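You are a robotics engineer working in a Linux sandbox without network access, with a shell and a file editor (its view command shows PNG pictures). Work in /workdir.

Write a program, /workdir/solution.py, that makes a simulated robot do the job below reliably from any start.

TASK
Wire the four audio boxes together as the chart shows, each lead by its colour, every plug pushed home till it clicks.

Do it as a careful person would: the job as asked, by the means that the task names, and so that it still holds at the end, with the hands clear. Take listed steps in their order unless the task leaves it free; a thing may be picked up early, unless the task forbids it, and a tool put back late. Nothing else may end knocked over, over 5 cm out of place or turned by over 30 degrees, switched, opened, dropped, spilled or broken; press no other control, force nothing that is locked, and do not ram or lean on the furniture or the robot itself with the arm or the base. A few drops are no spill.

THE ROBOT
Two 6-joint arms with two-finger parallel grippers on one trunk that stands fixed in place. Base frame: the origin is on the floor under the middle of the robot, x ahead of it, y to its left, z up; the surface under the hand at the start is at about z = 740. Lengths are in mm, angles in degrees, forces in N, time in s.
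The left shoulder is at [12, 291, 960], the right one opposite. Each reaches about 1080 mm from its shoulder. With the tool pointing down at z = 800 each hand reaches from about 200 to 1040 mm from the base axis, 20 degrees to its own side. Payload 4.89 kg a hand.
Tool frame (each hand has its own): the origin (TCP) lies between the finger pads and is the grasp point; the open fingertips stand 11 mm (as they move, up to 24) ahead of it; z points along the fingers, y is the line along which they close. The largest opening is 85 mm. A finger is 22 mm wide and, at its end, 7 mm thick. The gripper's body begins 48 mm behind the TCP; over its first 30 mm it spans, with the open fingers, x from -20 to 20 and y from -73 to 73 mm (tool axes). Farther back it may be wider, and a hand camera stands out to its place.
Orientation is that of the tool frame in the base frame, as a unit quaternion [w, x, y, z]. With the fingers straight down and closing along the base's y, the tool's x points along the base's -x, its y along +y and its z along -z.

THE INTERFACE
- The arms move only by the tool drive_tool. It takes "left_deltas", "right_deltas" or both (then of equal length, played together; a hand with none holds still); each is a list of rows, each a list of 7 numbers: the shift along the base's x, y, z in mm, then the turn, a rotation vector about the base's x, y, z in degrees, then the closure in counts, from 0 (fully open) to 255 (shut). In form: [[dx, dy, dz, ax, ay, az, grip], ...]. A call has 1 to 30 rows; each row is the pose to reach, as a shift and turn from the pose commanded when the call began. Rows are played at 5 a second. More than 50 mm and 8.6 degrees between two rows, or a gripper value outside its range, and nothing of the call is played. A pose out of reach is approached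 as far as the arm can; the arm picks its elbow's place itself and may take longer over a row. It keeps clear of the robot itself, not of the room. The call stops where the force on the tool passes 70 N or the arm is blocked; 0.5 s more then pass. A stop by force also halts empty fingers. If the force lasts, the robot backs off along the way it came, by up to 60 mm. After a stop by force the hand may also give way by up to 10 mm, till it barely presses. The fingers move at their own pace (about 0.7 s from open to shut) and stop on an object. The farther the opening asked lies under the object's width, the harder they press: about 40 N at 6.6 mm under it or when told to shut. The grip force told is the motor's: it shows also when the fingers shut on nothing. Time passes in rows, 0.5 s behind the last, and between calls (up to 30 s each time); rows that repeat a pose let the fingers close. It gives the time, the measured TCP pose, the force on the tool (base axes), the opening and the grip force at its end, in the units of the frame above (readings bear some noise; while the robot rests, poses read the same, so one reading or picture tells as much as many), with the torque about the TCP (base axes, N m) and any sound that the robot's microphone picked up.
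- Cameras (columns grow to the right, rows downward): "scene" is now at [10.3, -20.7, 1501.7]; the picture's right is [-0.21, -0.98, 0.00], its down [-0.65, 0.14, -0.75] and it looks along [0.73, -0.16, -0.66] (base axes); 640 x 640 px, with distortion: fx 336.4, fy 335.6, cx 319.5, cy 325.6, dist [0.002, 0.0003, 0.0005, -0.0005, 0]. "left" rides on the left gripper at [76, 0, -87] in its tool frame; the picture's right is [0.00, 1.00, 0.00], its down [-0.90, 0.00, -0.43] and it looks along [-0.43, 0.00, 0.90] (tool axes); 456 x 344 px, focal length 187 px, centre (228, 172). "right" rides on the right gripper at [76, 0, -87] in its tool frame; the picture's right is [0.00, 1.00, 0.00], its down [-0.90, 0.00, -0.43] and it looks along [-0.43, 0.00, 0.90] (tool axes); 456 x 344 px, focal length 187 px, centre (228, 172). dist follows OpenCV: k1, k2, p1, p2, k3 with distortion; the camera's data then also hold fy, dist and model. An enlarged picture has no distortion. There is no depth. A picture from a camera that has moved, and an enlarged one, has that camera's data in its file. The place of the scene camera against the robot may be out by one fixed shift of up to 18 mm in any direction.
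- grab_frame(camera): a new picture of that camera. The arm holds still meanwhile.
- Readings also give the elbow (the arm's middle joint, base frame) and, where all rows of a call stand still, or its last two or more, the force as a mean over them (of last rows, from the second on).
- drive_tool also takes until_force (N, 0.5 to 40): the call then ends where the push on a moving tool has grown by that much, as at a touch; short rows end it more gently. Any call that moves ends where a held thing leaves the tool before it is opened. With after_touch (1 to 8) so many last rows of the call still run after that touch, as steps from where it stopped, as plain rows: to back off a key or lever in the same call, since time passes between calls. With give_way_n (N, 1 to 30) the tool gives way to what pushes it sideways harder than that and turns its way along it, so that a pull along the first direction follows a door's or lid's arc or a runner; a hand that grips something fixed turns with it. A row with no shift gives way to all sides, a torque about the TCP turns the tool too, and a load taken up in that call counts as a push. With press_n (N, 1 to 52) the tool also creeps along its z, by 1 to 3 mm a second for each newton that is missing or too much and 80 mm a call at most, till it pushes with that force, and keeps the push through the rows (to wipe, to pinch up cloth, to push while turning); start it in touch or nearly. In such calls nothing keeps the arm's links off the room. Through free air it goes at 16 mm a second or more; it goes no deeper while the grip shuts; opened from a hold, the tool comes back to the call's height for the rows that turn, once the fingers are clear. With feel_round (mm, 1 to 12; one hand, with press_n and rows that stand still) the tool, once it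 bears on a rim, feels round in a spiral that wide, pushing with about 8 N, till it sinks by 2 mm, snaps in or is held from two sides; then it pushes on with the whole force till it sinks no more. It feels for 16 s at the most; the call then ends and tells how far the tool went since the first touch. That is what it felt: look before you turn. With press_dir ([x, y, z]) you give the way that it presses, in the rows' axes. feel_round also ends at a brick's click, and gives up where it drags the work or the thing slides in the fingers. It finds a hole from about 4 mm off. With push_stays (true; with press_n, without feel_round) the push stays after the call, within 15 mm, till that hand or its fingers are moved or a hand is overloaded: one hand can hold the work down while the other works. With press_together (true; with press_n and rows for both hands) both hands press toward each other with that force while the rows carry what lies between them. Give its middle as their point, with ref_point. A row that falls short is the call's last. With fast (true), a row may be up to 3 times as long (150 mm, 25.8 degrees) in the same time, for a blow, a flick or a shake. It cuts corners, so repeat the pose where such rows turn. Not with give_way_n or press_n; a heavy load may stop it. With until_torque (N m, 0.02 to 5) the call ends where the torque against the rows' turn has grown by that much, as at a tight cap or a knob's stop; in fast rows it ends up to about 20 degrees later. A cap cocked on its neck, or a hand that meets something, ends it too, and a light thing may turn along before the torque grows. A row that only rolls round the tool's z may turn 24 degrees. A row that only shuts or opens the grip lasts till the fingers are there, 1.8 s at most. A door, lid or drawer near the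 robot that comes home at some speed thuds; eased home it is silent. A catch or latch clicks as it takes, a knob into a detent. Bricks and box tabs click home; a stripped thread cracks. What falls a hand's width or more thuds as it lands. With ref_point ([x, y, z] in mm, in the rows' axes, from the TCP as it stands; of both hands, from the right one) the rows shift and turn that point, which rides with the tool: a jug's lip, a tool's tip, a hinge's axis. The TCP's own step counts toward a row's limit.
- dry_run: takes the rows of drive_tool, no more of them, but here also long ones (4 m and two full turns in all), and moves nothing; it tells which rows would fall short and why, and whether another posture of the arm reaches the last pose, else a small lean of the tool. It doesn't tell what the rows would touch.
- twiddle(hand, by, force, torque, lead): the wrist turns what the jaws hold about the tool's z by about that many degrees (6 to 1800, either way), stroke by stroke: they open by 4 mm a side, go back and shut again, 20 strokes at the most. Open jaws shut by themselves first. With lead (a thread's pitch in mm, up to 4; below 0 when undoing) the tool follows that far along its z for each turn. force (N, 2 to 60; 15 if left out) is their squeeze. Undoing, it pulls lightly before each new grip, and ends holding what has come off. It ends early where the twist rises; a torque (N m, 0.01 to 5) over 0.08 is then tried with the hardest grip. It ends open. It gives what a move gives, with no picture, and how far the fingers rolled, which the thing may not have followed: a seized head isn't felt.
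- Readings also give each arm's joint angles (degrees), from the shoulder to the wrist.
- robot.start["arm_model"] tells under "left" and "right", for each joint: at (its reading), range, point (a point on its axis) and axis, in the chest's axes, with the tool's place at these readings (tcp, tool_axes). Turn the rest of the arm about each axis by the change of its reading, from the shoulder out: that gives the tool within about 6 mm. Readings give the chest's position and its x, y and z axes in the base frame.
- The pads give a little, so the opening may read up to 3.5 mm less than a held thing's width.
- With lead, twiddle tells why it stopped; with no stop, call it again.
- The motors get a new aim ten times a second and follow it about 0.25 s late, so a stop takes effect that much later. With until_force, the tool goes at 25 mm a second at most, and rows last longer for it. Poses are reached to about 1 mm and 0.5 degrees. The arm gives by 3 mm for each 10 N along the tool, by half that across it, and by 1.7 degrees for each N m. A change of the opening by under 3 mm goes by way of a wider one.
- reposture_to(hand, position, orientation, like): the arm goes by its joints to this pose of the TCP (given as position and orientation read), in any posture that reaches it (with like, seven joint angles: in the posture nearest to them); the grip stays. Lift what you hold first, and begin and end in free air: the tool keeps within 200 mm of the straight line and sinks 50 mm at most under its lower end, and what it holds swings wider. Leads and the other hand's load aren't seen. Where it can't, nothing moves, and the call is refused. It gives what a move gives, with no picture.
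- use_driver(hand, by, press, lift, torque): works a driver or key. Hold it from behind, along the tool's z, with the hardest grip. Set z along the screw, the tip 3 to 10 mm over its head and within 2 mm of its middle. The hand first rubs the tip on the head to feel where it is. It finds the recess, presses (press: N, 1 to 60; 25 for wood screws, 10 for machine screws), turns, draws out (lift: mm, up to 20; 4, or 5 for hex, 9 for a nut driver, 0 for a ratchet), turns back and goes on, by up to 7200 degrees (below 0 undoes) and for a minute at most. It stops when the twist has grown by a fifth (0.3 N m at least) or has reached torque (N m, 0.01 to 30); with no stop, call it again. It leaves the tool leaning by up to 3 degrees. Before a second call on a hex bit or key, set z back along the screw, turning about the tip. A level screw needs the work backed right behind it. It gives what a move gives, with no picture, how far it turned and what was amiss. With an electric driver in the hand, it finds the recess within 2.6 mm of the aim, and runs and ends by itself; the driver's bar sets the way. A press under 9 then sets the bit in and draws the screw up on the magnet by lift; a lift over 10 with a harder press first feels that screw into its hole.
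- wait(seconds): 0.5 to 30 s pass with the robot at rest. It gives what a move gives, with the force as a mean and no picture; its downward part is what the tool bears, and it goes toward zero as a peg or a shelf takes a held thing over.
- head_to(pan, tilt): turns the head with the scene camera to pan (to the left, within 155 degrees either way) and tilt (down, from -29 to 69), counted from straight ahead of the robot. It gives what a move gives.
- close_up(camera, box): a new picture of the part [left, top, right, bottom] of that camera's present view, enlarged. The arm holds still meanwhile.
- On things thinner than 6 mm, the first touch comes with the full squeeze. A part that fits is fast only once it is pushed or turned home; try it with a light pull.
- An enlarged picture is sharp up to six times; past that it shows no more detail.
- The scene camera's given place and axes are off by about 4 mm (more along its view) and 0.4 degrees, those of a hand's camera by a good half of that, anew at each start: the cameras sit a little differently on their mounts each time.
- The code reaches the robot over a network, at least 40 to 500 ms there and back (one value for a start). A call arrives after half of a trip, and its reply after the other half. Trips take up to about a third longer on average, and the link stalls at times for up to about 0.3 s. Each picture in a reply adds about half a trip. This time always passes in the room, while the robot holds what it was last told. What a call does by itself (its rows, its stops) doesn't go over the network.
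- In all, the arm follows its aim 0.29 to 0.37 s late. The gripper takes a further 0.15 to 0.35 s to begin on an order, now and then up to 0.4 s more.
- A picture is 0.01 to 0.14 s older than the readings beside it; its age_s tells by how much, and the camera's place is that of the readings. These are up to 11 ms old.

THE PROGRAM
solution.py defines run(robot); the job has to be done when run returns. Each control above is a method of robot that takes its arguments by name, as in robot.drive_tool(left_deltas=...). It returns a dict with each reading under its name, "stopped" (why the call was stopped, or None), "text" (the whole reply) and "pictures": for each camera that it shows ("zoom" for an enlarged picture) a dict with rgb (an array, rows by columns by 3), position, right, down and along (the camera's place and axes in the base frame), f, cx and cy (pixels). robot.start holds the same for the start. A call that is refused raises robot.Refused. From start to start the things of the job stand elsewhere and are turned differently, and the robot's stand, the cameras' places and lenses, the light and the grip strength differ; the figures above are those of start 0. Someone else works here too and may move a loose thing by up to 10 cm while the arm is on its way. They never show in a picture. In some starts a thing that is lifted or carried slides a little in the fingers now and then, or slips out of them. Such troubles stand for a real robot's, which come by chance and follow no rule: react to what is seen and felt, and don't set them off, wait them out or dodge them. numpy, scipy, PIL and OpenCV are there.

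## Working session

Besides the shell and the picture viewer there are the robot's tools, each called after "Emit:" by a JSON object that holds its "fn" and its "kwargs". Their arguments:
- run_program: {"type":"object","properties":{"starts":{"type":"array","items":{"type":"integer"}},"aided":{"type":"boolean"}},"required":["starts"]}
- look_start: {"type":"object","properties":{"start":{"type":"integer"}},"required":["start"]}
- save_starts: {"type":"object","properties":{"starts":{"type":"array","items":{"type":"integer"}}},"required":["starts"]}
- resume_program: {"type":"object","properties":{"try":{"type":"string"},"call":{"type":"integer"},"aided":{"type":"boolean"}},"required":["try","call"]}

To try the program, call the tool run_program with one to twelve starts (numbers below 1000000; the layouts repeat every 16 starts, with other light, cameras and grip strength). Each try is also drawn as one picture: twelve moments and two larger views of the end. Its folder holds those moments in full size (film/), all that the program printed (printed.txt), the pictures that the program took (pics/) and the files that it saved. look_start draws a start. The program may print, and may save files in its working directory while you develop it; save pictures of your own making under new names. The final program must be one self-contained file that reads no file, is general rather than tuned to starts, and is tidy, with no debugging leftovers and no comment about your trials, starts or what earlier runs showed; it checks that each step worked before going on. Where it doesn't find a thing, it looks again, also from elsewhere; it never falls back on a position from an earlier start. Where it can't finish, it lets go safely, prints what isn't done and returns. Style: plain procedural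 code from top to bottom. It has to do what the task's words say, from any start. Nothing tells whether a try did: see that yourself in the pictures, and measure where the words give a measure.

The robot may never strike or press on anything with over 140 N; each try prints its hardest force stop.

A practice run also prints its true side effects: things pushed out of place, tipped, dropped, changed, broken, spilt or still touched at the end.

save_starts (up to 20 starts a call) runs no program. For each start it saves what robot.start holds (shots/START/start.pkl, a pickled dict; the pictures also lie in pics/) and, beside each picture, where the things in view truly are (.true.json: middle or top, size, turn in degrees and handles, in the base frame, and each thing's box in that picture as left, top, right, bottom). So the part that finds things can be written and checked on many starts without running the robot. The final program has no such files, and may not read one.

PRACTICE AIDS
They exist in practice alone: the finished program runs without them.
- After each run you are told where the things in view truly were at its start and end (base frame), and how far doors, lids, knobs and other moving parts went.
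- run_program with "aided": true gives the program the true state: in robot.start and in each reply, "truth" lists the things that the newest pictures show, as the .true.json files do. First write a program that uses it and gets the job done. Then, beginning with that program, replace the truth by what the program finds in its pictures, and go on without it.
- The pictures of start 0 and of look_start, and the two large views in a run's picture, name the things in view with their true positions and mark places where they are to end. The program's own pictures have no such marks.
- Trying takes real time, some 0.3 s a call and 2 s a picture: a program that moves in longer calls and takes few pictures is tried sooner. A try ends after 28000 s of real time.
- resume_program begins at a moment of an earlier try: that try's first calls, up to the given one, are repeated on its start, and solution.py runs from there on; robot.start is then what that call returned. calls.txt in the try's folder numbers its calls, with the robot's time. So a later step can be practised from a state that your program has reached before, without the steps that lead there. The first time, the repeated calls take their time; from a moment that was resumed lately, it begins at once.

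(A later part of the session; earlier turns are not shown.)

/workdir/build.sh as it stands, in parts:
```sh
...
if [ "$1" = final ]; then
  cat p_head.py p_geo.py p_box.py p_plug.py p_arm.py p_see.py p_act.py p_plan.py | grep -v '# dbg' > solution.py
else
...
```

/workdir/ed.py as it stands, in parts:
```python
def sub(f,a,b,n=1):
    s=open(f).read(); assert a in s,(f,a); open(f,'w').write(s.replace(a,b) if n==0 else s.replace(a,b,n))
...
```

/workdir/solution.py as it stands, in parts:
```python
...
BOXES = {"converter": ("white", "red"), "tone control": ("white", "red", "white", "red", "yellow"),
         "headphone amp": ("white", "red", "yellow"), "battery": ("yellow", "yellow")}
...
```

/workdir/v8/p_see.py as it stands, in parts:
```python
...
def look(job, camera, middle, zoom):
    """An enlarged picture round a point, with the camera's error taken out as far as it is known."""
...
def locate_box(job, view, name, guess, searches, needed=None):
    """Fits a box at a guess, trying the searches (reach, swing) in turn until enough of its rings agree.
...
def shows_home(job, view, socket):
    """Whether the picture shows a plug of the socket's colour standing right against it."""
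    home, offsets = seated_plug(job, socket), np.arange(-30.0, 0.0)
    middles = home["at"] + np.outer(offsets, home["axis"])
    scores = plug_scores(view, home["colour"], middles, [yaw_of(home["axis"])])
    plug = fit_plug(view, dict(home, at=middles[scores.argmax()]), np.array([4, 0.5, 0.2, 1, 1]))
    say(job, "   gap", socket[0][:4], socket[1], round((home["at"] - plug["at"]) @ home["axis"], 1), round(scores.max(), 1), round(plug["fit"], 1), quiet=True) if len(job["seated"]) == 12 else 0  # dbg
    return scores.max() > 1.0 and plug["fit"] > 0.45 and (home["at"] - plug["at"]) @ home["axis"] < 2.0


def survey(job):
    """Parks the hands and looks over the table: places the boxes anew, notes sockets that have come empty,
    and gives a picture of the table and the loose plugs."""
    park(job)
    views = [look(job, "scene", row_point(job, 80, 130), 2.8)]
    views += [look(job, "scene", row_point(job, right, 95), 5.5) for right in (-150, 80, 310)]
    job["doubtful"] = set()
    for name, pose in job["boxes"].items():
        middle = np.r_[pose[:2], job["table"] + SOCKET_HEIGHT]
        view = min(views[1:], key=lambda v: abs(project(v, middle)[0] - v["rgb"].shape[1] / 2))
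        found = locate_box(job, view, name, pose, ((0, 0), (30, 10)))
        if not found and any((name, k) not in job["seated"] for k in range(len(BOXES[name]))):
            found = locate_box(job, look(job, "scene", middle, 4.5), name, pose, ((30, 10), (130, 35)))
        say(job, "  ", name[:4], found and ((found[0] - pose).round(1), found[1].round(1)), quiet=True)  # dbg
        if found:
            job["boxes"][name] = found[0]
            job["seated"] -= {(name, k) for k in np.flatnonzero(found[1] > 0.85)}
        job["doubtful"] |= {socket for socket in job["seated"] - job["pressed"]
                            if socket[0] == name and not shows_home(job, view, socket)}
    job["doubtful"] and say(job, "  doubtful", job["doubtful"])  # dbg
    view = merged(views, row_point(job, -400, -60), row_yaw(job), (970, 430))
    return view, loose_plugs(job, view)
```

```bash
cd /workdir && cat p_act.py
```

```text
# ---------------------------------------------------------------- gripping and plugging in

def grip_pose(job, plug, pitch, along=0.0, raised=0.0):
    """The tool's pose for gripping a lying plug with the fingertips' middle so far along its axis."""
    axes = tool_axes(yaw_of(plug["axis"]), pitch)
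    tip = plug["at"] + along * plug["axis"]
    tip[2] = max(tip[2] - 5.5, job["table"] + 1.4) + raised + FINGER_HALF * np.sin(np.radians(abs(pitch)))
    return tip - FINGERTIP * axes[:, 2], axes


def hover_pose(plug, pitch, distance=165):
    """The tool's pose for looking at a lying plug along the fingers."""
    axes = tool_axes(yaw_of(plug["axis"]), pitch)
    return plug["at"] - axes @ (HAND_CAMERA + [0, 0, distance]), axes


def held_as(plug, place, axes):
    """A plug in the axes of the tool that holds it."""
    return dict(plug, at=(plug["at"] - place) @ axes, axis=plug["axis"] @ axes)


def pose_holding(held, middle, way, roll):
    """The tool's pose that brings a held plug's middle to a place, pointing along a level way."""
    axes = tool_axes(yaw_of(way), 25)
    axes = Rotation.align_vectors([way], [axes @ held["axis"]])[0].as_matrix() @ axes
    axes = turn(way, roll) @ axes
    return middle - axes @ held["at"], axes


def carry_plans(job, plug, socket):
    """Hands, pitches and rolls that may take a plug to a socket, or push or pull one that is in it, the easiest
    first."""
    home, plans = seated_plug(job, socket), []
    lying = np.linalg.norm(plug["at"] - home["at"]) > 1
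    for pitch, roll in itertools.product((22, 15, 29, 35), (0, 10, 20, 30, -10, -20, -30)):
        grip = grip_pose(job, plug, pitch)
        place, axes = pose_holding(held_as(plug, *grip), home["at"], home["axis"], roll)
        grip = grip if lying else (place, axes)
        poses = [hover_pose(plug, max(pitch, 22))] if lying else []
        poses += [(grip[0] - 85 * grip[1][:, 2], grip[1]), grip, (place + 30 * UP - 50 * home["axis"], axes),
                  (place + 12 * home["axis"], axes)]
        room = min(room_for_hand(job, *grip, 24, socket), room_for_hand(job, place, axes, 24, socket) + 2)
        for hand in usable_hands(job):
            longest = max(stretch(job, hand, *pose) for pose in poses)
            cost = max(longest - 750, 0) / 12 + abs(pitch - 22) / 10 + abs(roll) / 14 + max(4 - room, 0)
            if longest < 812:
                plans.append({"hand": hand, "pitch": pitch, "roll": roll, "poses": poses, "cost": cost})
                plans[-1].update(long=longest, room=room)  # dbg
    return sorted(plans, key=lambda plan: plan["cost"])


def reachable_plan(job, plug, socket):
    """The easiest plan that the arm can follow, or None."""
    refusals = {hand: 0 for hand in PARKED}
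    for plan in carry_plans(job, plug, socket):
        hand = plan["hand"]
        if refusals[hand] < 6:
            if in_reach(job, hand, [overhead(job, hand, plug["at"])] + plan["poses"]):
                return plan
            refusals[hand] += 1
    return None


def clutter(job, view, plug, along, across, layers=(0, 1, 2, 3)):
    """The area (mm2) that cords or other plugs take, or that is not seen, in a strip on each side of a plug's axis."""
    ahead, aside = np.meshgrid(np.arange(along[0], along[1], 1.0), np.arange(across[0], across[1], 0.5))
    way = heading(yaw_of(plug["axis"]))
    points = [plug["at"][0], plug["at"][1], job["table"] + 5] + ahead[..., None] * way
    points = points + np.multiply.outer([-1, 1], aside[..., None] * np.cross(UP, way))
    taken = ramp(paints_at(view, points)[..., layers].max(-1), 0.35, 0.75)
    return float(0.5 * np.where(in_view(view, points), taken, 0.15).sum())


def best_grip(job, others, plug, pitch):
    """Where along a plug, how wide and how high to grip it so as to catch nothing else, with the cost of that.
    A finger may pass tight along one flank and tread down a cord there. others is a picture without the plug."""
    radius, left, grips = PLUGS[plug["colour"]]["radius"], heading(yaw_of(plug["axis"]) + 90), []

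    def beside(side, along, near, far):
        strip = dict(plug, at=plug["at"] + side * (radius + (near + far) / 2) * left)
        return clutter(job, others, strip, along, (0.25, (far - near) / 2))

    lying_on = clutter(job, others, plug, (-13, 14), (0, radius - 1))
    lying_on += min(beside(side, (-13, 14), 1, 4) for side in (1, -1)) / 2
    for along, gaps in itertools.product((0, -3, 2, -5), ((5, 5), (3.2, 3.2), (0.7, 3.5), (3.5, 0.7))):
        caught = trodden = 0.0
        for side, gap in zip((1, -1), gaps):
            edge = gap + 1 if gap > 1 else 0.0
            caught += beside(side, (along - 14, along + 12), -1, edge)
            trodden += beside(side, (along - 14, along + 2), edge, gap + 8) * (0.25 if gap > 1 else 0.1)
        opening, aside = 2 * radius + sum(gaps), (gaps[0] - gaps[1]) / 2 * left
        room = room_for_hand(job, *grip_pose(job, dict(plug, at=plug["at"] + aside), pitch, along), opening)
        cost = 4 * lying_on + caught + trodden + 15 * max(-room, 0) + 0.4 * abs(along) + 0.4 * (5 - min(gaps)) ** 2
        grips.append({"cost": cost, "along": along, "aside": aside, "opening": opening, "raised": 1.5 * (trodden > 2)})
    return min(grips, key=lambda grip: grip["cost"])


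def inspect_plug(job, hand, plug, pitch):
    """Brings the hand's camera over a plug and measures it. Gives the plug and the picture, or None."""
    waypoints = [overhead(job, hand, plug["at"])]
    for _ in range(3):
        drive(job, hand, waypoints + [hover_pose(plug, max(pitch, 22))], opening=24, rest=2)
        waypoints = []
        view, yaw = look(job, hand, plug["at"], 2.2), yaw_of(plug["axis"])
        near = np.r_[plug["at"][:2], job["table"] + PLUGS[plug["colour"]]["radius"]]
        found = best_plug(view, plug["colour"], near, 8, yaw + np.arange(-30, 31, 7.5))
        if found["score"] < 1.4:
            other = best_plug(view, plug["colour"], near, 24, yaw + np.arange(0, 360, 10))
            found = other if other["score"] > found["score"] + 0.25 and is_loose(job, view, other) else found
        fitted = fit_plug(view, found, np.array([3, 3, 1.5, 8, 4]))
        found = fitted if fitted["fit"] > 0.45 else dict(found, fit=0.0)
        say(job, "  look", (found["at"] - plug["at"]).round(1), "z", round(found["at"][2] - job["table"], 1), "dyaw", round(wrap(yaw_of(found["axis"]) - yaw)), "tilt", round(57 * found["axis"][2]), "sc", round(found["score"], 2), "fit", round(found["fit"], 2))  # dbg
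        if found["score"] < (0.9 if found["fit"] else 1.15):
            return None
        if found["at"][2] < near[2] + 1.5:
            sight = found["at"] - view["p"]
            found["at"] = view["p"] + sight * (near[2] - view["p"][2]) / sight[2]
            found["axis"] = heading(yaw_of(found["axis"]))
        if np.linalg.norm(found["at"] - plug["at"]) < 12 and abs(wrap(yaw_of(found["axis"]) - yaw)) < 18:
            return found, view
        plug = found
    return None


def lower_hand(job, hand, place, axes, opening):
    """Takes the open fingers down along their own line, the last part slowly. Gives how far short they stay."""
    back = -axes[:, 2]
    drive(job, hand, [(place + 85 * back, axes), (place + 35 * back, axes), (place + 16 * back, axes, 12)],
          opening=opening)
    if not drive(job, hand, [(place + 6 * back, axes), (place, axes, 2.1)], step=4, until_force=5):
        say(job, "   touch", (pose_of(job, hand)[0] - place).round(1))  # dbg
    return (pose_of(job, hand)[0] - place) @ back


def holds_plug(job, hand, colour):
    return -2.6 < job["now"][hand + "_grip_width"] - 2 * PLUGS[colour]["radius"] < 0.4


def measure_held(job, hand, held):
    """Measures how the plug lies in the fingers now. Gives None where it isn't seen there."""
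    place, axes = pose_of(job, hand)
    guess = dict(held, at=place + axes @ held["at"], axis=axes @ held["axis"])
    view, fits = look(job, hand, guess["at"], 4), []
    for ahead, up, tilt in itertools.product((0, -6, 6), (0, -4, 4), (0, -16, 16)):
        other = dict(guess, at=guess["at"] + ahead * guess["axis"] + up * UP,
                     axis=unit(guess["axis"] + np.tan(np.radians(tilt)) * UP))
        plug = fit_plug(view, other, np.array([3, 0.7, 3, 3, 10]), held=True)
        moved = np.linalg.norm(plug["at"] - guess["at"]) + 20 * np.linalg.norm(plug["axis"] - guess["axis"])
        fits.append((plug["fit"] - 0.025 * moved, plug))
        if fits[-1][0] > 0.7:
            break
    best = held_as(max(fits, key=lambda fit: fit[0])[1], place, axes)
    say(job, "  held", (best["at"] - held["at"]).round(1), (57 * (best["axis"] - held["axis"])).round(), round(best["fit"], 2), len(fits))  # dbg
    return best if best["fit"] > 0.45 else None


def pick_up(job, hand, plug, others, pitch, grip):
    """Grips a measured plug, draws its pin out from under any cord and lifts it.
    Gives how it is held, or None with the hand empty."""
    radius, pin = PLUGS[plug["colour"]]["radius"], PLUGS[plug["colour"]]["pin"]
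    place, axes = grip_pose(job, dict(plug, at=plug["at"] + grip["aside"]), pitch, grip["along"], grip["raised"])
    arrived = lower_hand(job, hand, place, axes, grip["opening"]) < 2.5
    if arrived:
        set_fingers(job, hand, 2 * radius - 3.2)
        if job["now"][hand + "_grip_width"] < 2 * radius + 1:
            set_fingers(job, hand, 0)
    say(job, "  grip", [round(float(grip[k])) for k in ("cost", "along", "opening", "raised", "ahead") if k in grip], arrived, "w", job["now"][hand + "_grip_width"])  # dbg
    if holds_plug(job, hand, plug["colour"]):
        place, axes = pose_of(job, hand)
        held = held_as(plug, place, axes)
        held["at"][1] = 0.0
        covered = clutter(job, others, plug, (BODY_FRONT - 6, BODY_FRONT + pin + 3), (0, 11)) > 12
        nudge(job, hand, 3 * UP, rest=0)
        for back in (pin + 14 if covered else 8, pin + 30):
            if not ease_to(job, hand, place + 3 * UP - back * heading(yaw_of(plug["axis"]))):
                slacken(job, hand, 0.0)
            low = pose_of(job, hand)[0]
            if ease_to(job, hand, low + (75 if covered else 45) * UP):
                if holds_plug(job, hand, plug["colour"]):
                    return held
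                break
            drive(job, hand, [(low, axes)], step=10)
    let_go(job, hand, grip["opening"])
    return None


def carry(job, hand, place, axes):
    """Carries a plug over the other leads, clear of the boxes, and down to a pose. Tells whether it got there
    without a snag."""
    here, level = pose_of(job, hand)
    waypoints = [(place, axes)]
    if np.linalg.norm((place - here)[:2]) > 15:
        top, way = max(here[2], place[2], job["table"] + 73), heading(row_yaw(job))
        fronts = [socket_pose(job, socket)[0] for pair in WIRING for socket in pair]
        clear = max(distance_out(job, front) for front in fronts) + 70
        start, end = (np.r_[spot[:2], top] - way * max(clear - distance_out(job, spot), 0) for spot in (here, place))
        waypoints = [(start, level), (end, axes), (np.r_[place[:2], top], axes)] + waypoints
    return drive(job, hand, waypoints, step=20, rest=2, until_force=SNAG)


def lay_down(job, hand, held, spot):
    """Lays the held plug on the table, at a spot if it gets there, and lets go."""
    place, axes = pose_holding(held, spot["at"] + UP, heading(yaw_of(spot["axis"])), 0)
    carry(job, hand, place + 12 * UP, axes)
    drive(job, hand, [(np.r_[pose_of(job, hand)[0][:2], place[2]], axes)], step=2.5, until_force=4)
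    let_go(job, hand)


def follow_cord(job, view, plug, length):
    """Points of a plug's own cord, 4 mm apart, from its tail on."""
    own = COLOURS.index(plug["colour"])
    points = [np.r_[(plug["at"] + PLUG_TAIL * plug["axis"])[:2], job["table"] + 5]]
    yaw, bends = yaw_of(-plug["axis"]), np.arange(-14, 14.1, 3.5)
    while 4 * len(points) < length:
        ways = np.array([heading(yaw + bend) for bend in bends])
        paints = paints_at(view, points[-1] + ways[:, None] * np.array([4, 7, 10, 13])[:, None]).mean(1)
        yaw += bends[np.argmax(paints[:, own] + 0.3 * paints[:, :3].sum(1) - np.abs(bends) / 200)]
        points.append(points[-1] + 4 * heading(yaw))
    return np.array(points)


def tethers_at(job, view, piece):
    """The tails of seated plugs whose cords would be pinched along with this piece of a loose lead."""
    tails = []
    for pair in WIRING:
        loop = loop_of(job, pair)
        if job["seated"].issuperset(pair) and np.linalg.norm(loop - piece["at"], axis=1).min() < 45 \
                and clutter(job, view, piece, (-14, 13), (0, 13), [COLOURS.index(colour_of(pair[0]))]) > 20:
            tails.append(min(loop[[0, -1]], key=lambda tail: np.linalg.norm(tail - piece["at"])))
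    return tails


def futile_pulls(job, plug):
    """The earlier pulls that left a plug about where it was."""
    return [pull for pull in job["pulls"] if np.linalg.norm(pull["lay"] - plug["at"]) < 15]


def pinches_for(job, hand, view, plug, cord, unseen):
    """Spots at which a plug's pin, strain relief or cord can be pinched, the clearest first.
    unseen tells for each point of the cord how little of it shows."""
    ahead = max(BODY_FRONT + PLUGS[plug["colour"]]["pin"] - 12, 29)
    pieces = [(part, cost, dict(plug, at=plug["at"] + along * plug["axis"]))
              for part, cost, along in (("pin", 15, ahead), ("relief", 0, PLUG_TAIL - 3.5))]
    pieces += [("cord", k * (1 + 12 * unseen[k] ** 2), dict(plug, at=cord[k], axis=unit(cord[k - 2] - cord[k + 2])))
               for k in range(4, len(cord) - 2, 3)]
    pinches = []
    for part, cost, piece in pieces:
        poses = []
        for way, pitch in itertools.product((piece["axis"], -piece["axis"]), (10, 28)):
            place, axes = grip_pose(job, {"at": np.r_[piece["at"][:2], job["table"]], "axis": way}, pitch)
            longest = max(stretch(job, hand, place - back * axes[:, 2], axes) for back in (0, 85))
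            poses.append((abs(wrap(yaw_of(way) - row_yaw(job))) / 30 + (pitch - 10) / 3 + 5 * max(longest - 790, 0)
                          + 30 * max(3 - room_for_hand(job, place, axes, 15), 0), place, axes))
        awkward, place, axes = min(poses, key=lambda pose: pose[0])
        cost += awkward + sum(clutter(job, view, piece, (-14, 13), (0, width)) for width in (8, 15))
        cost += sum(80 for pull in futile_pulls(job, plug) if np.linalg.norm(pull["piece"]["at"] - piece["at"]) < 10)
        pinches.append({"part": part, "cost": cost, "piece": piece, "place": place, "axes": axes,
                        "tethers": tethers_at(job, view, piece)})
    return sorted(pinches, key=lambda pinch: pinch["cost"])


def pulls_for(job, view, plug, pinch, springs_back):
    """Shifts of a pinched plug, along the table or in a hop, each with the cost of what it meets.
    springs_back is the share of a shift along the plug that its own cord undoes."""
    covered = clutter(job, view, plug, (PLUG_TAIL, BODY_FRONT + PLUGS[plug["colour"]]["pin"]), (0, 9))
    follows, pulls = ramp(np.linalg.norm(pinch["piece"]["at"] - plug["at"]), 115, 33), []
    for length, aside in itertools.product((38, 56, 78, 105), range(-150, 151, 30)):
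        way = heading(yaw_of(-plug["axis"]) + aside)
        along = way @ pinch["piece"]["axis"]
        kept = length * (along * (1 - springs_back) * plug["axis"] + follows * (way - along * pinch["piece"]["axis"]))
        moved, sprung = (dict(plug, at=plug["at"] + share * kept) for share in (1.0, 0.7))
        out, right = distance_out(job, moved["at"]), distance_right(job, moved["at"])
        cost = pinch["cost"] + 0.2 * length + abs(aside) / 8
        cost += sum(50 * max(way @ unit(pull["shift"]), 0) for pull in futile_pulls(job, plug))
        cost += 2 * max(out - 200, 45 - out, -250 - right, right - 400, 0)
        cost += 30 * max(3 - min(room_for_hand(job, pinch["place"] + share * length * way, pinch["axes"], 15)
                                 for share in (0.5, 1.0)), 0)
        for slack in (pinch["piece"]["at"] - tail for tail in pinch["tethers"]):
            cost += 10 * max(np.linalg.norm(slack + length * way) - 1.12 * np.linalg.norm(slack) - 5, 0)
        for lying, weight in ((moved, 1.0), (sprung, 0.4)):
            cost += weight * clutter(job, view, lying, (-18, 30), (0, 11))
            cost += weight * clutter(job, view, lying, (-18, 18), (0, 20)) / 2
        swept = 1.2 * clutter(job, view, dict(pinch["piece"], axis=way), (8, length + 12), (0, 11))
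        swept += 0.6 * clutter(job, view, dict(plug, axis=way), (8, length), (0, 7 + 14 * abs(np.sin(np.radians(aside)))))
        pulls.append(dict(pinch, cost=cost + swept, shift=length * way, hop=0, lay=plug["at"], moved=moved))
        if pinch["part"] != "cord":
            pulls.append(dict(pulls[-1], cost=cost + 30 + 1.5 * covered, hop=24))
    return pulls


def choose_pull(job, hand, view, plug, socket):
    """The pinch and pull that best leave a plug clear of other things and within reach for its socket."""
    cord = follow_cord(job, view, plug, 130)
    unseen = 1 - ndimage.uniform_filter1d(paints_at(view, cord)[:, COLOURS.index(plug["colour"])], 5)
    view = without(view, plug, cord)
    springs_back = sum(0.8 * ramp(np.linalg.norm(seated_plug(job, end)["at"] - plug["at"]), 160, 90)
                       for end in wiring_of(socket) if end in job["seated"])
    pulls = [pull for pinch in pinches_for(job, hand, view, plug, cord, unseen)[:5]
             for pull in pulls_for(job, view, plug, pinch, springs_back)]
    middle, way = socket_pose(job, socket)
    best = {"cost": np.inf}
    for pull in sorted(pulls, key=lambda pull: pull["cost"])[:60]:
        if pull["cost"] < best["cost"]:
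            plans = carry_plans(job, pull["moved"], socket)
            astray = np.linalg.norm(pull["moved"]["at"] - middle + 120 * way)
            pull["cost"] += 8 * plans[0]["cost"] if plans else 100 + astray
            best = min(best, pull, key=lambda pull: pull["cost"])
    return best


def look_for_pull(job, hand, plug, socket):
    """Looks at a plug and its cord from above, and gives the best pull for it."""
    ahead = heading(row_yaw(job))
    behind = {"at": plug["at"] - 35 * (plug["axis"] + ahead), "axis": ahead}
    poses = [hover_pose(behind, pitch, 200) for pitch in (22, 35)]
    place, axes = poses[stretch(job, hand, *poses[0]) > 780]
    parked = np.linalg.norm(pose_of(job, hand)[0] - PARKED[hand]) < 30
    way_there = [overhead(job, hand, place)] if parked else []
    drive(job, hand, way_there + [within_reach(job, hand, place, axes)], opening=24, rest=2)
    return choose_pull(job, hand, look(job, hand, behind["at"], 1.25), plug, socket)


def draw_out(job, hand, pull):
    """Pinches the cord or pin of a plug that can't be gripped where it lies, and draws it to a better place."""
    job["pulls"].append(pull)
    place, axes, opening = pull["place"] - 1.2 * UP, pull["axes"], 13 if pull["part"] == "cord" else 15
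    short = lower_hand(job, hand, place, axes, opening)
    if short > 2.5 and room_for_hand(job, place, axes, opening + 14) > -2:
        say(job, "   wider", round(short, 1))  # dbg
        nudge(job, hand, -15 * axes[:, 2], step=8)
        short = lower_hand(job, hand, place, axes, opening + 14)
    if short < 5:
        set_fingers(job, hand, 0)
        nudge(job, hand, 3 * UP, rest=0)
        low, hop = pose_of(job, hand)[0], pull["hop"] * UP
        ease_to(job, hand, low + hop, low + hop + pull["shift"])
        if pull["hop"]:
            ease_to(job, hand, np.r_[pose_of(job, hand)[0][:2], low[2]])
    say(job, "  draw", pull["part"], pull["hop"], round(pull["cost"]), round(np.linalg.norm(pull["piece"]["at"] - pull["lay"])), "teth", len(pull["tethers"]), "to", round(distance_right(job, pull["moved"]["at"])), round(distance_out(job, pull["moved"]["at"])), "short", round(short, 1), "w", job["now"][hand + "_grip_width"])  # dbg
    let_go(job, hand, np.clip(job["now"][hand + "_grip_width"] + 8, 14, 24))


def push_home(job, hand, way, limit, travel=45):
    """Pushes on in short steps, giving way to side forces, till the force passes a limit, the travel is used up
    or the plug clicks; then the last bit to the socket's bottom. Tells whether it clicked."""
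    start = pose_of(job, hand)[0]
    for _ in range(25):
        force = np.array(job["now"][hand + "_force"])
        say(job, "   push", round((pose_of(job, hand)[0] - start) @ way, 1), force.round(), round(-force @ way))  # dbg
        if job["clicked"] or -force @ way > limit or (pose_of(job, hand)[0] - start) @ way > travel:
            break
        aside = force - (force @ way) * way
        give = np.clip(aside / 8, -1, 1) * (np.linalg.norm(aside) > 3)
        if not nudge(job, hand, (3.5 if -force @ way < 12 else 2.0) * way + give, step=1.8, rest=0):
            break
    if job["clicked"]:
        nudge(job, hand, 2.2 * way, step=1.2)
    return job["clicked"]


def aim_at(job, hand, held, socket, roll):
    """Brings the held plug's tip close before a socket and measures the box and the plug anew.
    Gives how the plug is held, or None where it snags, or where it or the box isn't seen."""
    name, tip = socket[0], BODY_FRONT + PLUGS[held["colour"]]["pin"]

    def bring(offset):
        middle, way = socket_pose(job, socket)
        place = middle - tip * way + turn(UP, yaw_of(way)) @ offset
        return carry(job, hand, *pose_holding(held, place, way, roll)) and holds_plug(job, hand, held["colour"])

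    def measure_box(zoom, searches, needed=None):
        view = look(job, hand, socket_pose(job, socket)[0], zoom)
        found = locate_box(job, view, name, job["boxes"][name], searches, needed)
        say(job, "  box", found and ((found[0] - job["boxes"][name]).round(1), found[1].round(1)))  # dbg
        if found:
            job["boxes"][name] = found[0]
        return bool(found)

    if not bring([-14, 0, 3]):
        return None
    if not measure_box(2, ((0, 0), (5, 1)), 0.3):
        inward = -1 if socket == wiring_of(socket)[0] else 1
        if not (bring([-40, 55 * inward, 35]) and measure_box(1.3, ((8, 3), (30, 12))) and bring([-14, 0, 3])):
            return None
    return measure_held(job, hand, held)


def insert(job, hand, mouth, axes, way, pin):
    """Pushes the held plug in from the pose at which its tip meets the socket, feeling round for the hole
    where it is stopped. Tells whether it clicked."""
    drive(job, hand, [(mouth - 7 * way, axes)], step=5)
    job["clicked"] = False
    if drive(job, hand, [(mouth - 3 * way, axes), (mouth + 3 * way, axes, 1.6)], step=2.2, until_force=8) and pin > 15:
        nudge(job, hand, (pin - 12) * way, step=2.5, until_force=11)
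    say(job, "  in", round((pose_of(job, hand)[0] - mouth) @ way, 1), job["now"][hand + "_force"])  # dbg
    if not push_home(job, hand, way, 17):
        nudge(job, hand, np.array(job["now"][hand + "_force"]) / 5, rest=0)
        nudge(job, hand, np.zeros(3), press_n=15, feel_round=5, press_dir=way.tolist())
        say(job, "  felt", ((pose_of(job, hand)[0] - mouth) @ turn(UP, yaw_of(way))).round(1), job["clicked"], job["now"]["text"][:400])  # dbg
        push_home(job, hand, way, 25)
    return job["clicked"]


def plug_in(job, hand, gripped, socket, roll):
    """Puts the held plug into a socket till it clicks. Tells whether the plug was left in the socket."""
    pin = PLUGS[gripped["colour"]]["pin"]
    for _ in range(3):
        held = aim_at(job, hand, gripped, socket, roll)
        if held is None:
            return False
        middle, way = socket_pose(job, socket)
        mouth, axes = pose_holding(held, middle - (BODY_FRONT + pin) * way, way, roll)
        if not 4 < np.degrees(np.arcsin(axes[:, 2] @ way)) < 45:
            return False
        insert(job, hand, mouth, axes, way, pin)
        for regrip in (True, True, False):
            force = np.array(job["now"][hand + "_force"])
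            say(job, "  home", job["clicked"], ((pose_of(job, hand)[0] - mouth) @ turn(UP, yaw_of(way)) - [pin, 0, 0]).round(1), round(-force @ way))  # dbg
            nudge(job, hand, force / 7, rest=0)
            if job["clicked"]:
                job["seated"].add(socket)
            elif nudge(job, hand, -(pin + 12) * way, step=2.5, until_force=4):
                break
            if job["clicked"] or not regrip:
                let_go(job, hand)
                return True
            set_fingers(job, hand, 21)
            nudge(job, hand, -3 * way)
            set_fingers(job, hand, 0)
            push_home(job, hand, way, 25)
    return False


def grip_seated(job, socket):
    """Looks closely at the plug in a socket and grips it. Gives the hand and the measured plug, or None with
    the hands empty. A socket that is seen empty is noted as such."""
    name, home = socket[0], seated_plug(job, socket)
    way, plan = home["axis"], reachable_plan(job, home, socket)
    if not plan:
        return None
    hand = plan["hand"]
    drive(job, hand, [overhead(job, hand, home["at"]), within_reach(job, hand, *hover_pose(home, 22))],
          opening=24, rest=2)
    view = look(job, hand, home["at"], 2.2)
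    plug = best_plug(view, home["colour"], home["at"] - 10 * way, 14, yaw_of(way) + np.arange(-12, 13, 6))
    plug = fit_plug(view, plug, np.array([3, 3, 0.3, 8, 1]))
    say(job, "seated", socket, hand, plan["pitch"], plan["roll"], ((plug["at"] - home["at"]) @ turn(UP, yaw_of(way))).round(1), round(plug["score"], 2), round(plug["fit"], 2))  # dbg
    if plug["score"] < 0.9 or plug["fit"] < 0.4:
        found = locate_box(job, view, name, job["boxes"][name], ((0, 0), (8, 3)), 0.6)
        if found and found[1][socket[1]] > 0.7:
            job["seated"].remove(socket)
        return None
    held = held_as(plug, *grip_pose(job, plug, plan["pitch"], -2))
    place, axes = pose_holding(held, plug["at"], plug["axis"], plan["roll"])
    if lower_hand(job, hand, place, axes, 2 * PLUGS[plug["colour"]]["radius"] + 9) < 2.5:
        set_fingers(job, hand, 0)
    if holds_plug(job, hand, plug["colour"]):
        return hand, plug
    let_go(job, hand)
    return None


def press_again(job, socket):
    """Pushes a plug that was not seen home in once more. Tells whether it is home then."""
    gripped, home = grip_seated(job, socket), seated_plug(job, socket)
    if gripped:
        hand, plug = gripped
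        job["clicked"] = False
        push_home(job, hand, home["axis"], 17, max((home["at"] - plug["at"]) @ home["axis"], 0) + 3)
        say(job, "  pressed", job["clicked"], job["now"][hand + "_force"])  # dbg
        nudge(job, hand, np.array(job["now"][hand + "_force"]) / 7, rest=0)
        let_go(job, hand)
    return bool(gripped)


def pull_out(job, hand, socket):
    """Draws the gripped plug out of its socket, or pushes it home again where it sticks. Tells whether it came."""
    way, start = socket_pose(job, socket)[1], pose_of(job, hand)[0]
    nudge(job, hand, -(PLUGS[colour_of(socket)]["pin"] + 11) * way, step=2, rest=2, until_force=22)
    say(job, "   out", round((start - pose_of(job, hand)[0]) @ way, 1), job["now"][hand + "_force"])  # dbg
    if job["now"][hand + "_force"] @ way < 4:
        return True
    job["clicked"] = False
    push_home(job, hand, way, 17, (start - pose_of(job, hand)[0]) @ way)
    return False
```

```bash
cd /workdir && cat p_plan.py
```

```text
# ---------------------------------------------------------------- the order of the work

def wiring_of(socket):
    return next(pair for pair in WIRING if socket in pair)


def pair_cost(job, view, one, others):
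    """For each of the other plugs, how unlikely it is to be on the same lead as this one."""
    ends = cord_ends(view, one, job["table"])
    return [end_cost(view, ends, other, job["table"]) + min(4 * np.linalg.norm(one["axis"] - other["axis"]), 2)
            + min(abs(np.linalg.norm(one["at"] - other["at"]) - 44) / 8, 4) for other in others]


def leads_among(job, view, plugs):
    """Sorts loose plugs of one colour into leads, from left to right, each with its left plug first."""
    if len(plugs) < 3:
        leads = [plugs] if plugs else []
    else:
        costs = np.array([pair_cost(job, view, plug, plugs) for plug in plugs])
        order = min(itertools.permutations(range(len(plugs))),
                    key=lambda o: sum(costs[a, b] + costs[b, a] for a, b in zip(o[::2], o[1::2])))
        leads = [[plugs[k] for k in order[first:first + 2]] for first in (0, 2)]
    leads = [sorted(lead, key=lambda plug: distance_right(job, plug["at"])) for lead in leads]
    return sorted(leads, key=lambda lead: np.mean([distance_right(job, plug["at"]) for plug in lead]))


def other_end(job, view, plugs, socket):
    """The likeliest loose plug for the other end of the lead in this socket, or None where that end seems hidden.
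    The plugs that are left over have to fit the other lead of the colour."""
    start = seated_plug(job, socket)
    colour, ends = start["colour"], cord_ends(view, start, job["table"])
    seen = [plug for plug in plugs if plug["colour"] == colour]
    traced = [plug for plug in plugs_at_ends(view, ends, colour, job["table"])
              if is_loose(job, view, plug) and distance_out(job, plug["at"]) > 10]
    bystanders = [plug for plug in job["bystanders"][wiring_of(socket)] if plug["colour"] == colour]
    others = [seated_plug(job, other) for other in job["seated"] - {socket} if colour_of(other) == colour]

    def left_over_doubt(rest):
        lead = others + rest
        link = 0 if len(others) == 2 else 20 if len(lead) < 2 else min(pair_cost(job, view, lead[0], lead[1:2])[0], 20)
        return link + sum(25 * ramp(plug["score"], 1.1, 1.9) for plug in lead[2:])

    options = [(50 if len(others) == 2 else 25 + left_over_doubt(seen), None)]
    for plug in seen + traced:
        stayed = min((np.linalg.norm(plug["at"] - other["at"]) for other in bystanders), default=99)
        doubt = end_cost(view, ends, plug, job["table"]) + 12 * (2 - plug["score"]) + 12 * ramp(stayed, 25, 4)
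        doubt += left_over_doubt([other for other in seen if np.linalg.norm(other["at"] - plug["at"]) > 11])
        if np.linalg.norm(plug["at"] - start["at"]) < PLUGS[colour]["cord"] + 50:
            options.append((doubt, plug))
    say(job, "  ends", [(round(cost), round(plug["score"], 1) if plug else -1) for cost, plug in options])  # dbg
    return min(options, key=lambda option: option[0])[1]


def loop_between(first, last):
    """Points along the loop that a lead makes between its two plugs."""
    ends = [plug["at"] + PLUG_TAIL * plug["axis"] for plug in (first, last)]
    t = np.linspace(0, 1, 50)[:, None]
    for bulge in range(40, 260, 8):
        loop = ((1 - t) ** 3 * ends[0] + 3 * t * (1 - t) ** 2 * (ends[0] - bulge * first["axis"])
                + 3 * t ** 2 * (1 - t) * (ends[1] - bulge * last["axis"]) + t ** 3 * ends[1])
        if np.linalg.norm(np.diff(loop, axis=0), axis=1).sum() > PLUGS[first["colour"]]["cord"]:
            break
    return loop


def loop_of(job, pair):
    return loop_between(*(seated_plug(job, socket) for socket in pair))


def nearness(loop, place, width):
    """1 for a place that lies on a loop, fading over the width."""
    return np.exp(-(np.linalg.norm((loop - place)[:, :2], axis=1).min() / width) ** 2)


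def landings_of(job, plug, pair, end):
    """Places where a plug may come to lie once the other plug of its lead is in the socket at this end of the pair.
    It about keeps its place along the row, as far as the cord lets it, and is pushed toward the boxes."""
    first, inward = distance_right(job, socket_pose(job, pair[end])[0]), 1 - 2 * end
    apart, out = inward * (distance_right(job, plug["at"]) - first), distance_out(job, plug["at"])
    near = ramp(abs(apart), 110, 60)
    apart, out = np.clip(apart + 20 * near, -150, 185), out - 11 + near * (14 - 0.35 * out)
    return [row_point(job, first + inward * (apart + aside), max(out - ahead, 30))
            for aside, ahead in ((0, 0), (13, 28), (-13, -8))]


def under_seated(job, socket, place):
    """How much a plug in this socket is in the way of gripping one that lies at a place (0 to 3)."""
    middle, way = socket_pose(job, socket)
    return 3 * np.exp(-((place - middle) @ np.cross(UP, way) / 28) ** 2) * ramp((middle - place) @ way, 95, 55)


def in_the_way(job, pair, places):
    """How much the finished lead of a pair of sockets is in the way of gripping a plug, as a mean over its places."""
    loop = loop_of(job, pair)
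    return np.mean([1.5 * nearness(loop, place, 20) + sum(under_seated(job, socket, place) for socket in pair)
                    for place in places])


def start_costs(job, view, pair, lead, plugs):
    """For beginning a lead at either end: the cost of that as things lie, and what each other lead adds once
    it is finished."""
    costs, added = np.zeros(2), {other: np.zeros(2) for other in WIRING if other != pair}
    for end in (0, 1):
        plug, landings = lead[-end], landings_of(job, lead[end - 1], pair, end)
        costs[end] = min(clutter(job, view, plug, (-14, 12), (9.5, 18)) / 40, 2.0) + job["troubles"][pair[end]]
        costs[end] += np.mean([under_seated(job, pair[end], place) for place in landings]) / 2 + 2.0 * (len(lead) < 2)
        costs[end] += sum(ramp(np.linalg.norm(other["at"] - landings, axis=1), 35, 15).mean() for other in plugs
                          if all(other is not own for own in lead))
        for lying, socket in ((plug, pair[end]), (dict(lead[end - 1], at=landings[0] + 7 * UP), pair[1 - end])):
            costs[end] += min([plan["cost"] / 6 for plan in carry_plans(job, lying, socket)[:1]] + [2.0])
        for other in added:
            added[other][end] = in_the_way(job, other, [plug["at"]]) + in_the_way(job, other, landings)
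    return costs + sum(added[other] for other in added if other[0] in job["seated"]), added


def begun_leads(job):
    """For each lead that has one plug in, the filled socket and the empty one."""
    return [(pair[end], pair[1 - end]) for pair in WIRING for end in (0, 1)
            if pair[end] in job["seated"] and pair[1 - end] not in job["seated"]]


def next_end(job, view, plugs, begun):
    """The plug and socket that finish one of these begun leads, or None where no such plug is seen."""
    for filled, empty in begun:
        plug = other_end(job, view, plugs, filled)
        if plug:
            return plug, empty
    return None


def next_lead(job, view, plugs):
    """The plug and socket with which to begin a new lead, or None where none is seen.
    The leads are taken in the order in which they get least in each other's way."""
    leads = {}
    for colour in COLOURS:
        pairs = [pair for pair in WIRING if colour_of(pair[0]) == colour and job["seated"].isdisjoint(pair)]
        found = leads_among(job, view, [plug for plug in plugs if plug["colour"] == colour])
        if any(colour_of(filled) == colour for filled, _ in begun_leads(job)):
            found = [lead for lead in found if len(lead) == 2 and pair_cost(job, view, lead[0], lead[1:])[0] < 15]
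        if len(found) == 1:
            pairs.sort(key=lambda pair: np.linalg.norm(loop_of(job, pair).mean(0) - found[0][0]["at"]))
        leads.update(zip(pairs, found))
    if not leads:
        return None
    costs = {pair: start_costs(job, view, pair, lead, plugs) for pair, lead in leads.items()}

    def order_cost(order):
        return sum((costs[pair][0] + sum(costs[pair][1][earlier] for earlier in order[:k])).min() * (1.0 if k else 1.3)
                   for k, pair in enumerate(order))

    pair = min(itertools.permutations(leads), key=order_cost)[0]
    order = min(itertools.permutations(leads), key=order_cost); say(job, "order", [WIRING.index(p) for p in order], round(order_cost(order), 1), costs[pair][0].round(1), quiet=True)  # dbg
    if STRESS: pair = list(leads)[np.random.default_rng().integers(len(leads))]  # dbg
    end = int(costs[pair][0].argmin())
    job["bystanders"][pair] = [plug for other in leads if other != pair for plug in leads[other]]
    return leads[pair][-end], pair[end]


def look_from_hand(job):
    """Looks the table over with the hands' cameras, for plugs that the head camera misses."""
    views = []
    for right in (-170, -40, 90, 220, 350):
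        spot = {"at": row_point(job, right, 70), "axis": heading(row_yaw(job))}
        hand = nearest_hand(job, spot["at"])
        park(job)
        drive(job, hand, [overhead(job, hand, spot["at"]), within_reach(job, hand, *hover_pose(spot, 22, 235))], rest=2)
        views.append(look(job, hand, spot["at"], 1.6))
    return [plug for view in views for plug in loose_plugs(job, view)]


def next_step(job, view, plugs):
    """The plug and socket to do next, or None. A begun lead is finished first, and a plug that was laid aside
    comes after the one that it made room for. A plug that can't be found even from close by is left for later."""
    begun = begun_leads(job)
    first = [ends for ends in begun if ends[1] not in job["waiting"]] or begun
    step = next_end(job, view, plugs, first) if begun else next_lead(job, view, plugs)
    if step and step[0]["score"] >= 1.0:
        return step
    plugs = likeliest(job, plugs + look_from_hand(job))
    park(job)
    return next_end(job, view, plugs, first + [ends for ends in begun if ends not in first]) \
        or next_lead(job, view, plugs)


def mixed_up(job, view, plugs, socket):
    """Checks the finished lead of an empty socket's colour, before the last lead of that colour is begun.
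    Gives one of its sockets where each of their cords runs to a loose plug instead of to the other, else None."""
    colour = colour_of(socket)
    pair = next(pair for pair in WIRING if colour_of(pair[0]) == colour and socket not in pair)
    four = [seated_plug(job, end) for end in pair] + [plug for plug in plugs if plug["colour"] == colour]
    if not job["seated"].issuperset(pair) or len(four) < 4:
        return None
    costs = np.array([[end_cost(view, ends, plug, job["table"]) for plug in four]
                      for ends in (cord_ends(view, plug, job["table"]) for plug in four)])
    costs = (costs + costs.T) / 2
    say(job, "  pairing", round(costs[0, 1] + costs[2, 3] - min(costs[0, 2] + costs[1, 3], costs[0, 3] + costs[1, 2])))  # dbg
    if costs[0, 1] + costs[2, 3] < min(costs[0, 2] + costs[1, 3], costs[0, 3] + costs[1, 2]) + 8:
        return None
    return min(pair[::-1], key=job["unplugged"].count)


def blocker_of(job, view, plug, socket):
    """The socket whose seated plug, with its cord, is most in the way of the second plug of a lead, or None.
    The more pulls have been futile, the farther away it may be."""
    options, width = [(1.0, None)], min(35 + 15 * len(futile_pulls(job, plug)), 110)
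    for pair in WIRING:
        if job["seated"].issuperset(pair) and job["seated"].intersection(wiring_of(socket)):
            loop, own = loop_of(job, pair), COLOURS.index(colour_of(pair[0]))
            beside = clutter(job, view, plug, (-35, 25), (8, 24), [own]) / 120
            for end, half in zip(pair, (loop[:18], loop[-18:])):
                blocking = under_seated(job, end, plug["at"]) + (1 + beside) * nearness(half, plug["at"], width)
                options.append((blocking / 2.5 ** job["unplugged"].count(end), end))
    say(job, "  blockers", [(round(c, 1), s) for c, s in options[1:] if c > 0.3])  # dbg
    return max(options, key=lambda option: option[0])[1]


def resting_spot(job, view, hand, blocker, plug):
    """Where to lay the plug from the socket blocker, clear of a loose plug that is to be gripped first."""
    pair = wiring_of(blocker)
    fixed, side = seated_plug(job, pair[blocker == pair[0]]), -1 if blocker == pair[0] else 1
    colour, spots = fixed["colour"], []
    leads = [other for other in WIRING if other != pair and job["seated"].intersection(other)]
    for apart, out in itertools.product(range(60, 191, 13), range(70, 146, 15)):
        place = row_point(job, distance_right(job, fixed["at"]) + side * apart, out) + PLUGS[colour]["radius"] * UP
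        spot = {"colour": colour, "at": place, "axis": heading(row_yaw(job) - side * (0.3 * apart - 5))}
        cost = sum(clutter(job, view, spot, (-25, 45), (0, 22), [layer]) / (300 if other == colour else 100)
                   for layer, other in enumerate(COLOURS))
        cost += sum(in_the_way(job, other, [place]) for other in leads) + abs(out - 95) / 60
        cost += 6 * nearness(np.vstack([loop_between(fixed, spot), place, place + 35 * spot["axis"]]), plug["at"], 42)
        spots.append((cost, spot))
    for cost, spot in sorted(spots, key=lambda option: option[0])[:20]:
        if any(plan["hand"] == hand and plan["cost"] < 6 for plan in carry_plans(job, spot, blocker)):
            say(job, "  spot", round(cost, 1), round(distance_right(job, spot["at"])), round(distance_out(job, spot["at"])))  # dbg
            return spot
    return None


def take_out(job, view, socket, plug):
    """Takes the plug out of a socket and lays it aside, clear of a loose plug. Gives the spot, or None."""
    plan = reachable_plan(job, seated_plug(job, socket), socket)
    spot = plan and resting_spot(job, view, plan["hand"], socket, plug)
    job["unplugged"].append(socket)
    if not spot:
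        return None
    park(job)
    gripped = grip_seated(job, socket)
    if not gripped:
        return None
    hand, held = gripped[0], held_as(gripped[1], *pose_of(job, gripped[0]))
    if not pull_out(job, hand, socket):
        let_go(job, hand)
        return None
    job["seated"].remove(socket)
    ease_to(job, hand, pose_of(job, hand)[0] - 45 * socket_pose(job, socket)[1] + 12 * UP)
    lay_down(job, hand, held, spot)
    return spot


def free_plug(job, view, hand, plug, socket):
    """Draws a plug clear where that promises well, and else takes out a seated plug that is in its way."""
    pull = look_for_pull(job, hand, plug, socket)
    say(job, "  best pull", pull["part"], round(pull["cost"]))  # dbg
    fair = max(200 - 40 * len(futile_pulls(job, plug)) - 15 * job["troubles"][socket], 50)
    blocker = pull["cost"] > fair and blocker_of(job, view, plug, socket)
    if not blocker:
        draw_out(job, hand, pull)
        return
    job["bystanders"][wiring_of(blocker)] = loose_plugs(job, view)
    spot = take_out(job, view, blocker, plug)
    if spot:
        job["waiting"] = job["waiting"] - {socket} | {blocker}
        job["bystanders"][wiring_of(socket)].append(spot)


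def work_on(job, view, plug, socket):
    """One go at a plug: plugs it in, or first gets it clear of other things or within reach."""
    plan = reachable_plan(job, plug, socket)
    say(job, plug["colour"], "s,d,yaw", round(distance_right(job, plug["at"])), round(distance_out(job, plug["at"])), round(wrap(yaw_of(plug["axis"]) - row_yaw(job))), "->", socket, plan and [plan[k] if k == "hand" else round(plan[k]) for k in ("hand", "pitch", "roll", "long", "room")])  # dbg
    troubles = job["troubles"][socket]
    seen = plan and inspect_plug(job, plan["hand"], plug, plan["pitch"])
    if not seen:
        if not plan or troubles % 3 == 2:
            park(job)
            free_plug(job, view, nearest_hand(job, plug["at"]), plug, socket)
        return
    hand, pitch = plan["hand"], plan["pitch"]
    plug, close = seen
    others = without(close, plug, follow_cord(job, close, plug, 50))
    grip = best_grip(job, others, plug, pitch)
    if job["fumbled"] or grip["cost"] > min(18 + 9 * troubles, 60):
        say(job, "  blocked", job["fumbled"], round(grip["cost"]), round(room_for_hand(job, *grip_pose(job, plug, pitch, grip["along"]), grip["opening"])))  # dbg
        job["fumbled"] = False
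        free_plug(job, view, hand, plug, socket)
        return
    held = pick_up(job, hand, plug, others, pitch, grip)
    if not held or not plug_in(job, hand, held, socket, plan["roll"]):
        job["fumbled"] = grip["cost"] > 8 or troubles > 0
        if held and holds_plug(job, hand, plug["colour"]):
            lay_down(job, hand, held, plug)
        elif held:
            let_go(job, hand)


def get_ready(job):
    """Finds the boxes and lines the cameras up on their sockets. Gives the reason where that fails."""
    park(job)
    if not find_boxes(job):
        return "the row of boxes was not found"
    for hand in 2 * list(PARKED):
        if hand not in job["mounts"] or "scene" not in job["mounts"]:
            measured = calibrate_hand(job, hand)
            park(job)
            if measured and "scene" not in job["mounts"]:
                calibrate_head(job, measured)
    return None if "scene" in job["mounts"] else "the cameras could not be lined up on the sockets"


def wire_boxes(job):
    """Does the job as far as it can, and gives the reason where it has to stop early."""
    searches = checks = 0
    for _ in range(70):
        view, plugs = survey(job)
        if job["caught"]:
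            return "a hand is caught in a lead"
        if len(job["seated"]) == 2 * len(WIRING):
            if not job["doubtful"] or checks == 4:
                return None
            checks += 1
            for socket in sorted(job["doubtful"]):
                if not job["caught"] and press_again(job, socket):
                    job["pressed"].add(socket)
                park(job)
            continue
        say(job, "survey", len(job["seated"]), [(p["colour"][0], round(p["score"], 1)) for p in plugs], quiet=len(plugs) + len(job["seated"]) == 12)  # dbg
        step = next_step(job, view, plugs)
        if step is None:
            searches += 1
            if searches == 3:
                return "a plug was not found"
            continue
        plug, socket = step
        if job["troubles"][socket] > 15:
            return "a plug could not be put in"
        wrong = mixed_up(job, view, plugs, socket)
        if wrong:
            if job["unplugged"].count(wrong) == 3:
                return "two leads of one colour are mixed up"
            take_out(job, view, wrong, plug)
            job["bystanders"][wiring_of(wrong)] = []
            continue
        work_on(job, view, plug, socket)
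        job["waiting"] -= job["seated"]
        job["troubles"][socket] += socket not in job["seated"]
        job["pressed"].clear()
    return "too many goes failed"


def socket_names(sockets):
    return ", ".join(f"{name} socket {number + 1}" for name, number in sorted(sockets))


def run(robot):
    if RESUME: return resumed(robot)  # dbg
    job = {"robot": robot, "now": robot.start, "table": TABLE_HEIGHT, "grip": {hand: 0 for hand in PARKED},
           "lenses": {}, "mounts": {}, "casts": {}, "boxes": {}, "seated": set(), "doubtful": set(), "pressed": set(),
           "bystanders": {}, "pulls": [], "unplugged": [], "waiting": set(), "caught": set(),
           "troubles": {socket: 0 for pair in WIRING for socket in pair}, "clicked": False, "fumbled": False}
    for hand in PARKED:
        place, axes = pose_of(job, hand)
        lens = as_view(robot.start["pictures"][hand])
        job["lenses"][hand] = dict(lens, p=(lens["p"] - place) @ axes, R=axes.T @ lens["R"])
    reason = get_ready(job) or wire_boxes(job)
    park(job)
    empty = set(job["troubles"]) - job["seated"]
    if empty:
        print(f"Not finished, as {reason}. No plug has clicked home in: {socket_names(empty)}.")
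    elif job["doubtful"]:
        print(f"All plugs have clicked, but none is seen home now in: {socket_names(job['doubtful'])}.")
    else:
        print("All twelve plugs have clicked and are seen home.")
    say(job, "troubles", [t for t in job["troubles"].values()])  # dbg
    finish_log()  # dbg
```

```bash
cd /workdir && mkdir -p v9 && cp p_*.py v9/ && cat ed.py && python - <<'EOF'
from ed import sub
sub("p_see.py", '''@ home["axis"] < 2.0
''', '''@ home["axis"] < 1.3
''')
sub("p_see.py", '''        if not found and any((name, k) not in job["seated"] for k in range(len(BOXES[name]))):
            found = locate_box(job, look(job, "scene", middle, 4.5), name, pose, ((30, 10), (130, 35)))
''', '''        if not found and all((name, k) in job["seated"] for k in range(len(BOXES[name]))):
            found = locate_box(job, view, name, pose, ((0, 0), (10, 4)), 0.45)
        elif not found:
            found = locate_box(job, look(job, "scene", middle, 4.5), name, pose, ((30, 10), (130, 35)))
''')
EOF
./build.sh final; awk 'length>120{print FILENAME":"FNR": "length}' solution.py; wc -l solution.py; grep -n "STRESS\|RESUME\|say(\|note(" solution.py; which pyflakes pylint flake8 vulture; python -m pyflakes --version
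```

```text
def sub(f,a,b,n=1):
    s=open(f).read(); assert a in s,(f,a); open(f,'w').write(s.replace(a,b) if n==0 else s.replace(a,b,n))
def func(f,name,new):
    import re
    s=open(f).read(); m=re.search(r'^def '+name+r'\(.*?(?=^\S|\Z)',s.replace('\n\n\n','\n\n\n'),re.S|re.M)
    i=s.index('def '+name+'('); m=re.compile(r'\n\n\n(?=\S|\Z)').search(s,i); j=m.end() if m else len(s)
    open(f,'w').write(s[:i]+(new.strip('\n')+'\n\n\n' if new else '')+s[j:])
solution.py:92: 121
solution.py:213: 123
solution.py:1205: 122
1767 solution.pyTraceback (most recent call last):
  File "<string>", line 1, in <module>
    import solution
  File "/workdir/solution.py", line 1055
    return (pose_of(job, hand)[0] - place) @ back
    ^^^^^^
IndentationError: expected an indented block after 'if' statement on line 1054
which: no pyflakes in (/usr/local/sbin:/usr/local/bin:/usr/sbin:/usr/bin:/sbin:/bin)
which: no pylint in (/usr/local/sbin:/usr/local/bin:/usr/sbin:/usr/bin:/sbin:/bin)
which: no flake8 in (/usr/local/sbin:/usr/local/bin:/usr/sbin:/usr/bin:/sbin:/bin)
which: no vulture in (/usr/local/sbin:/usr/local/bin:/usr/sbin:/usr/bin:/sbin:/bin)
python3.13: No module named pyflakes
```

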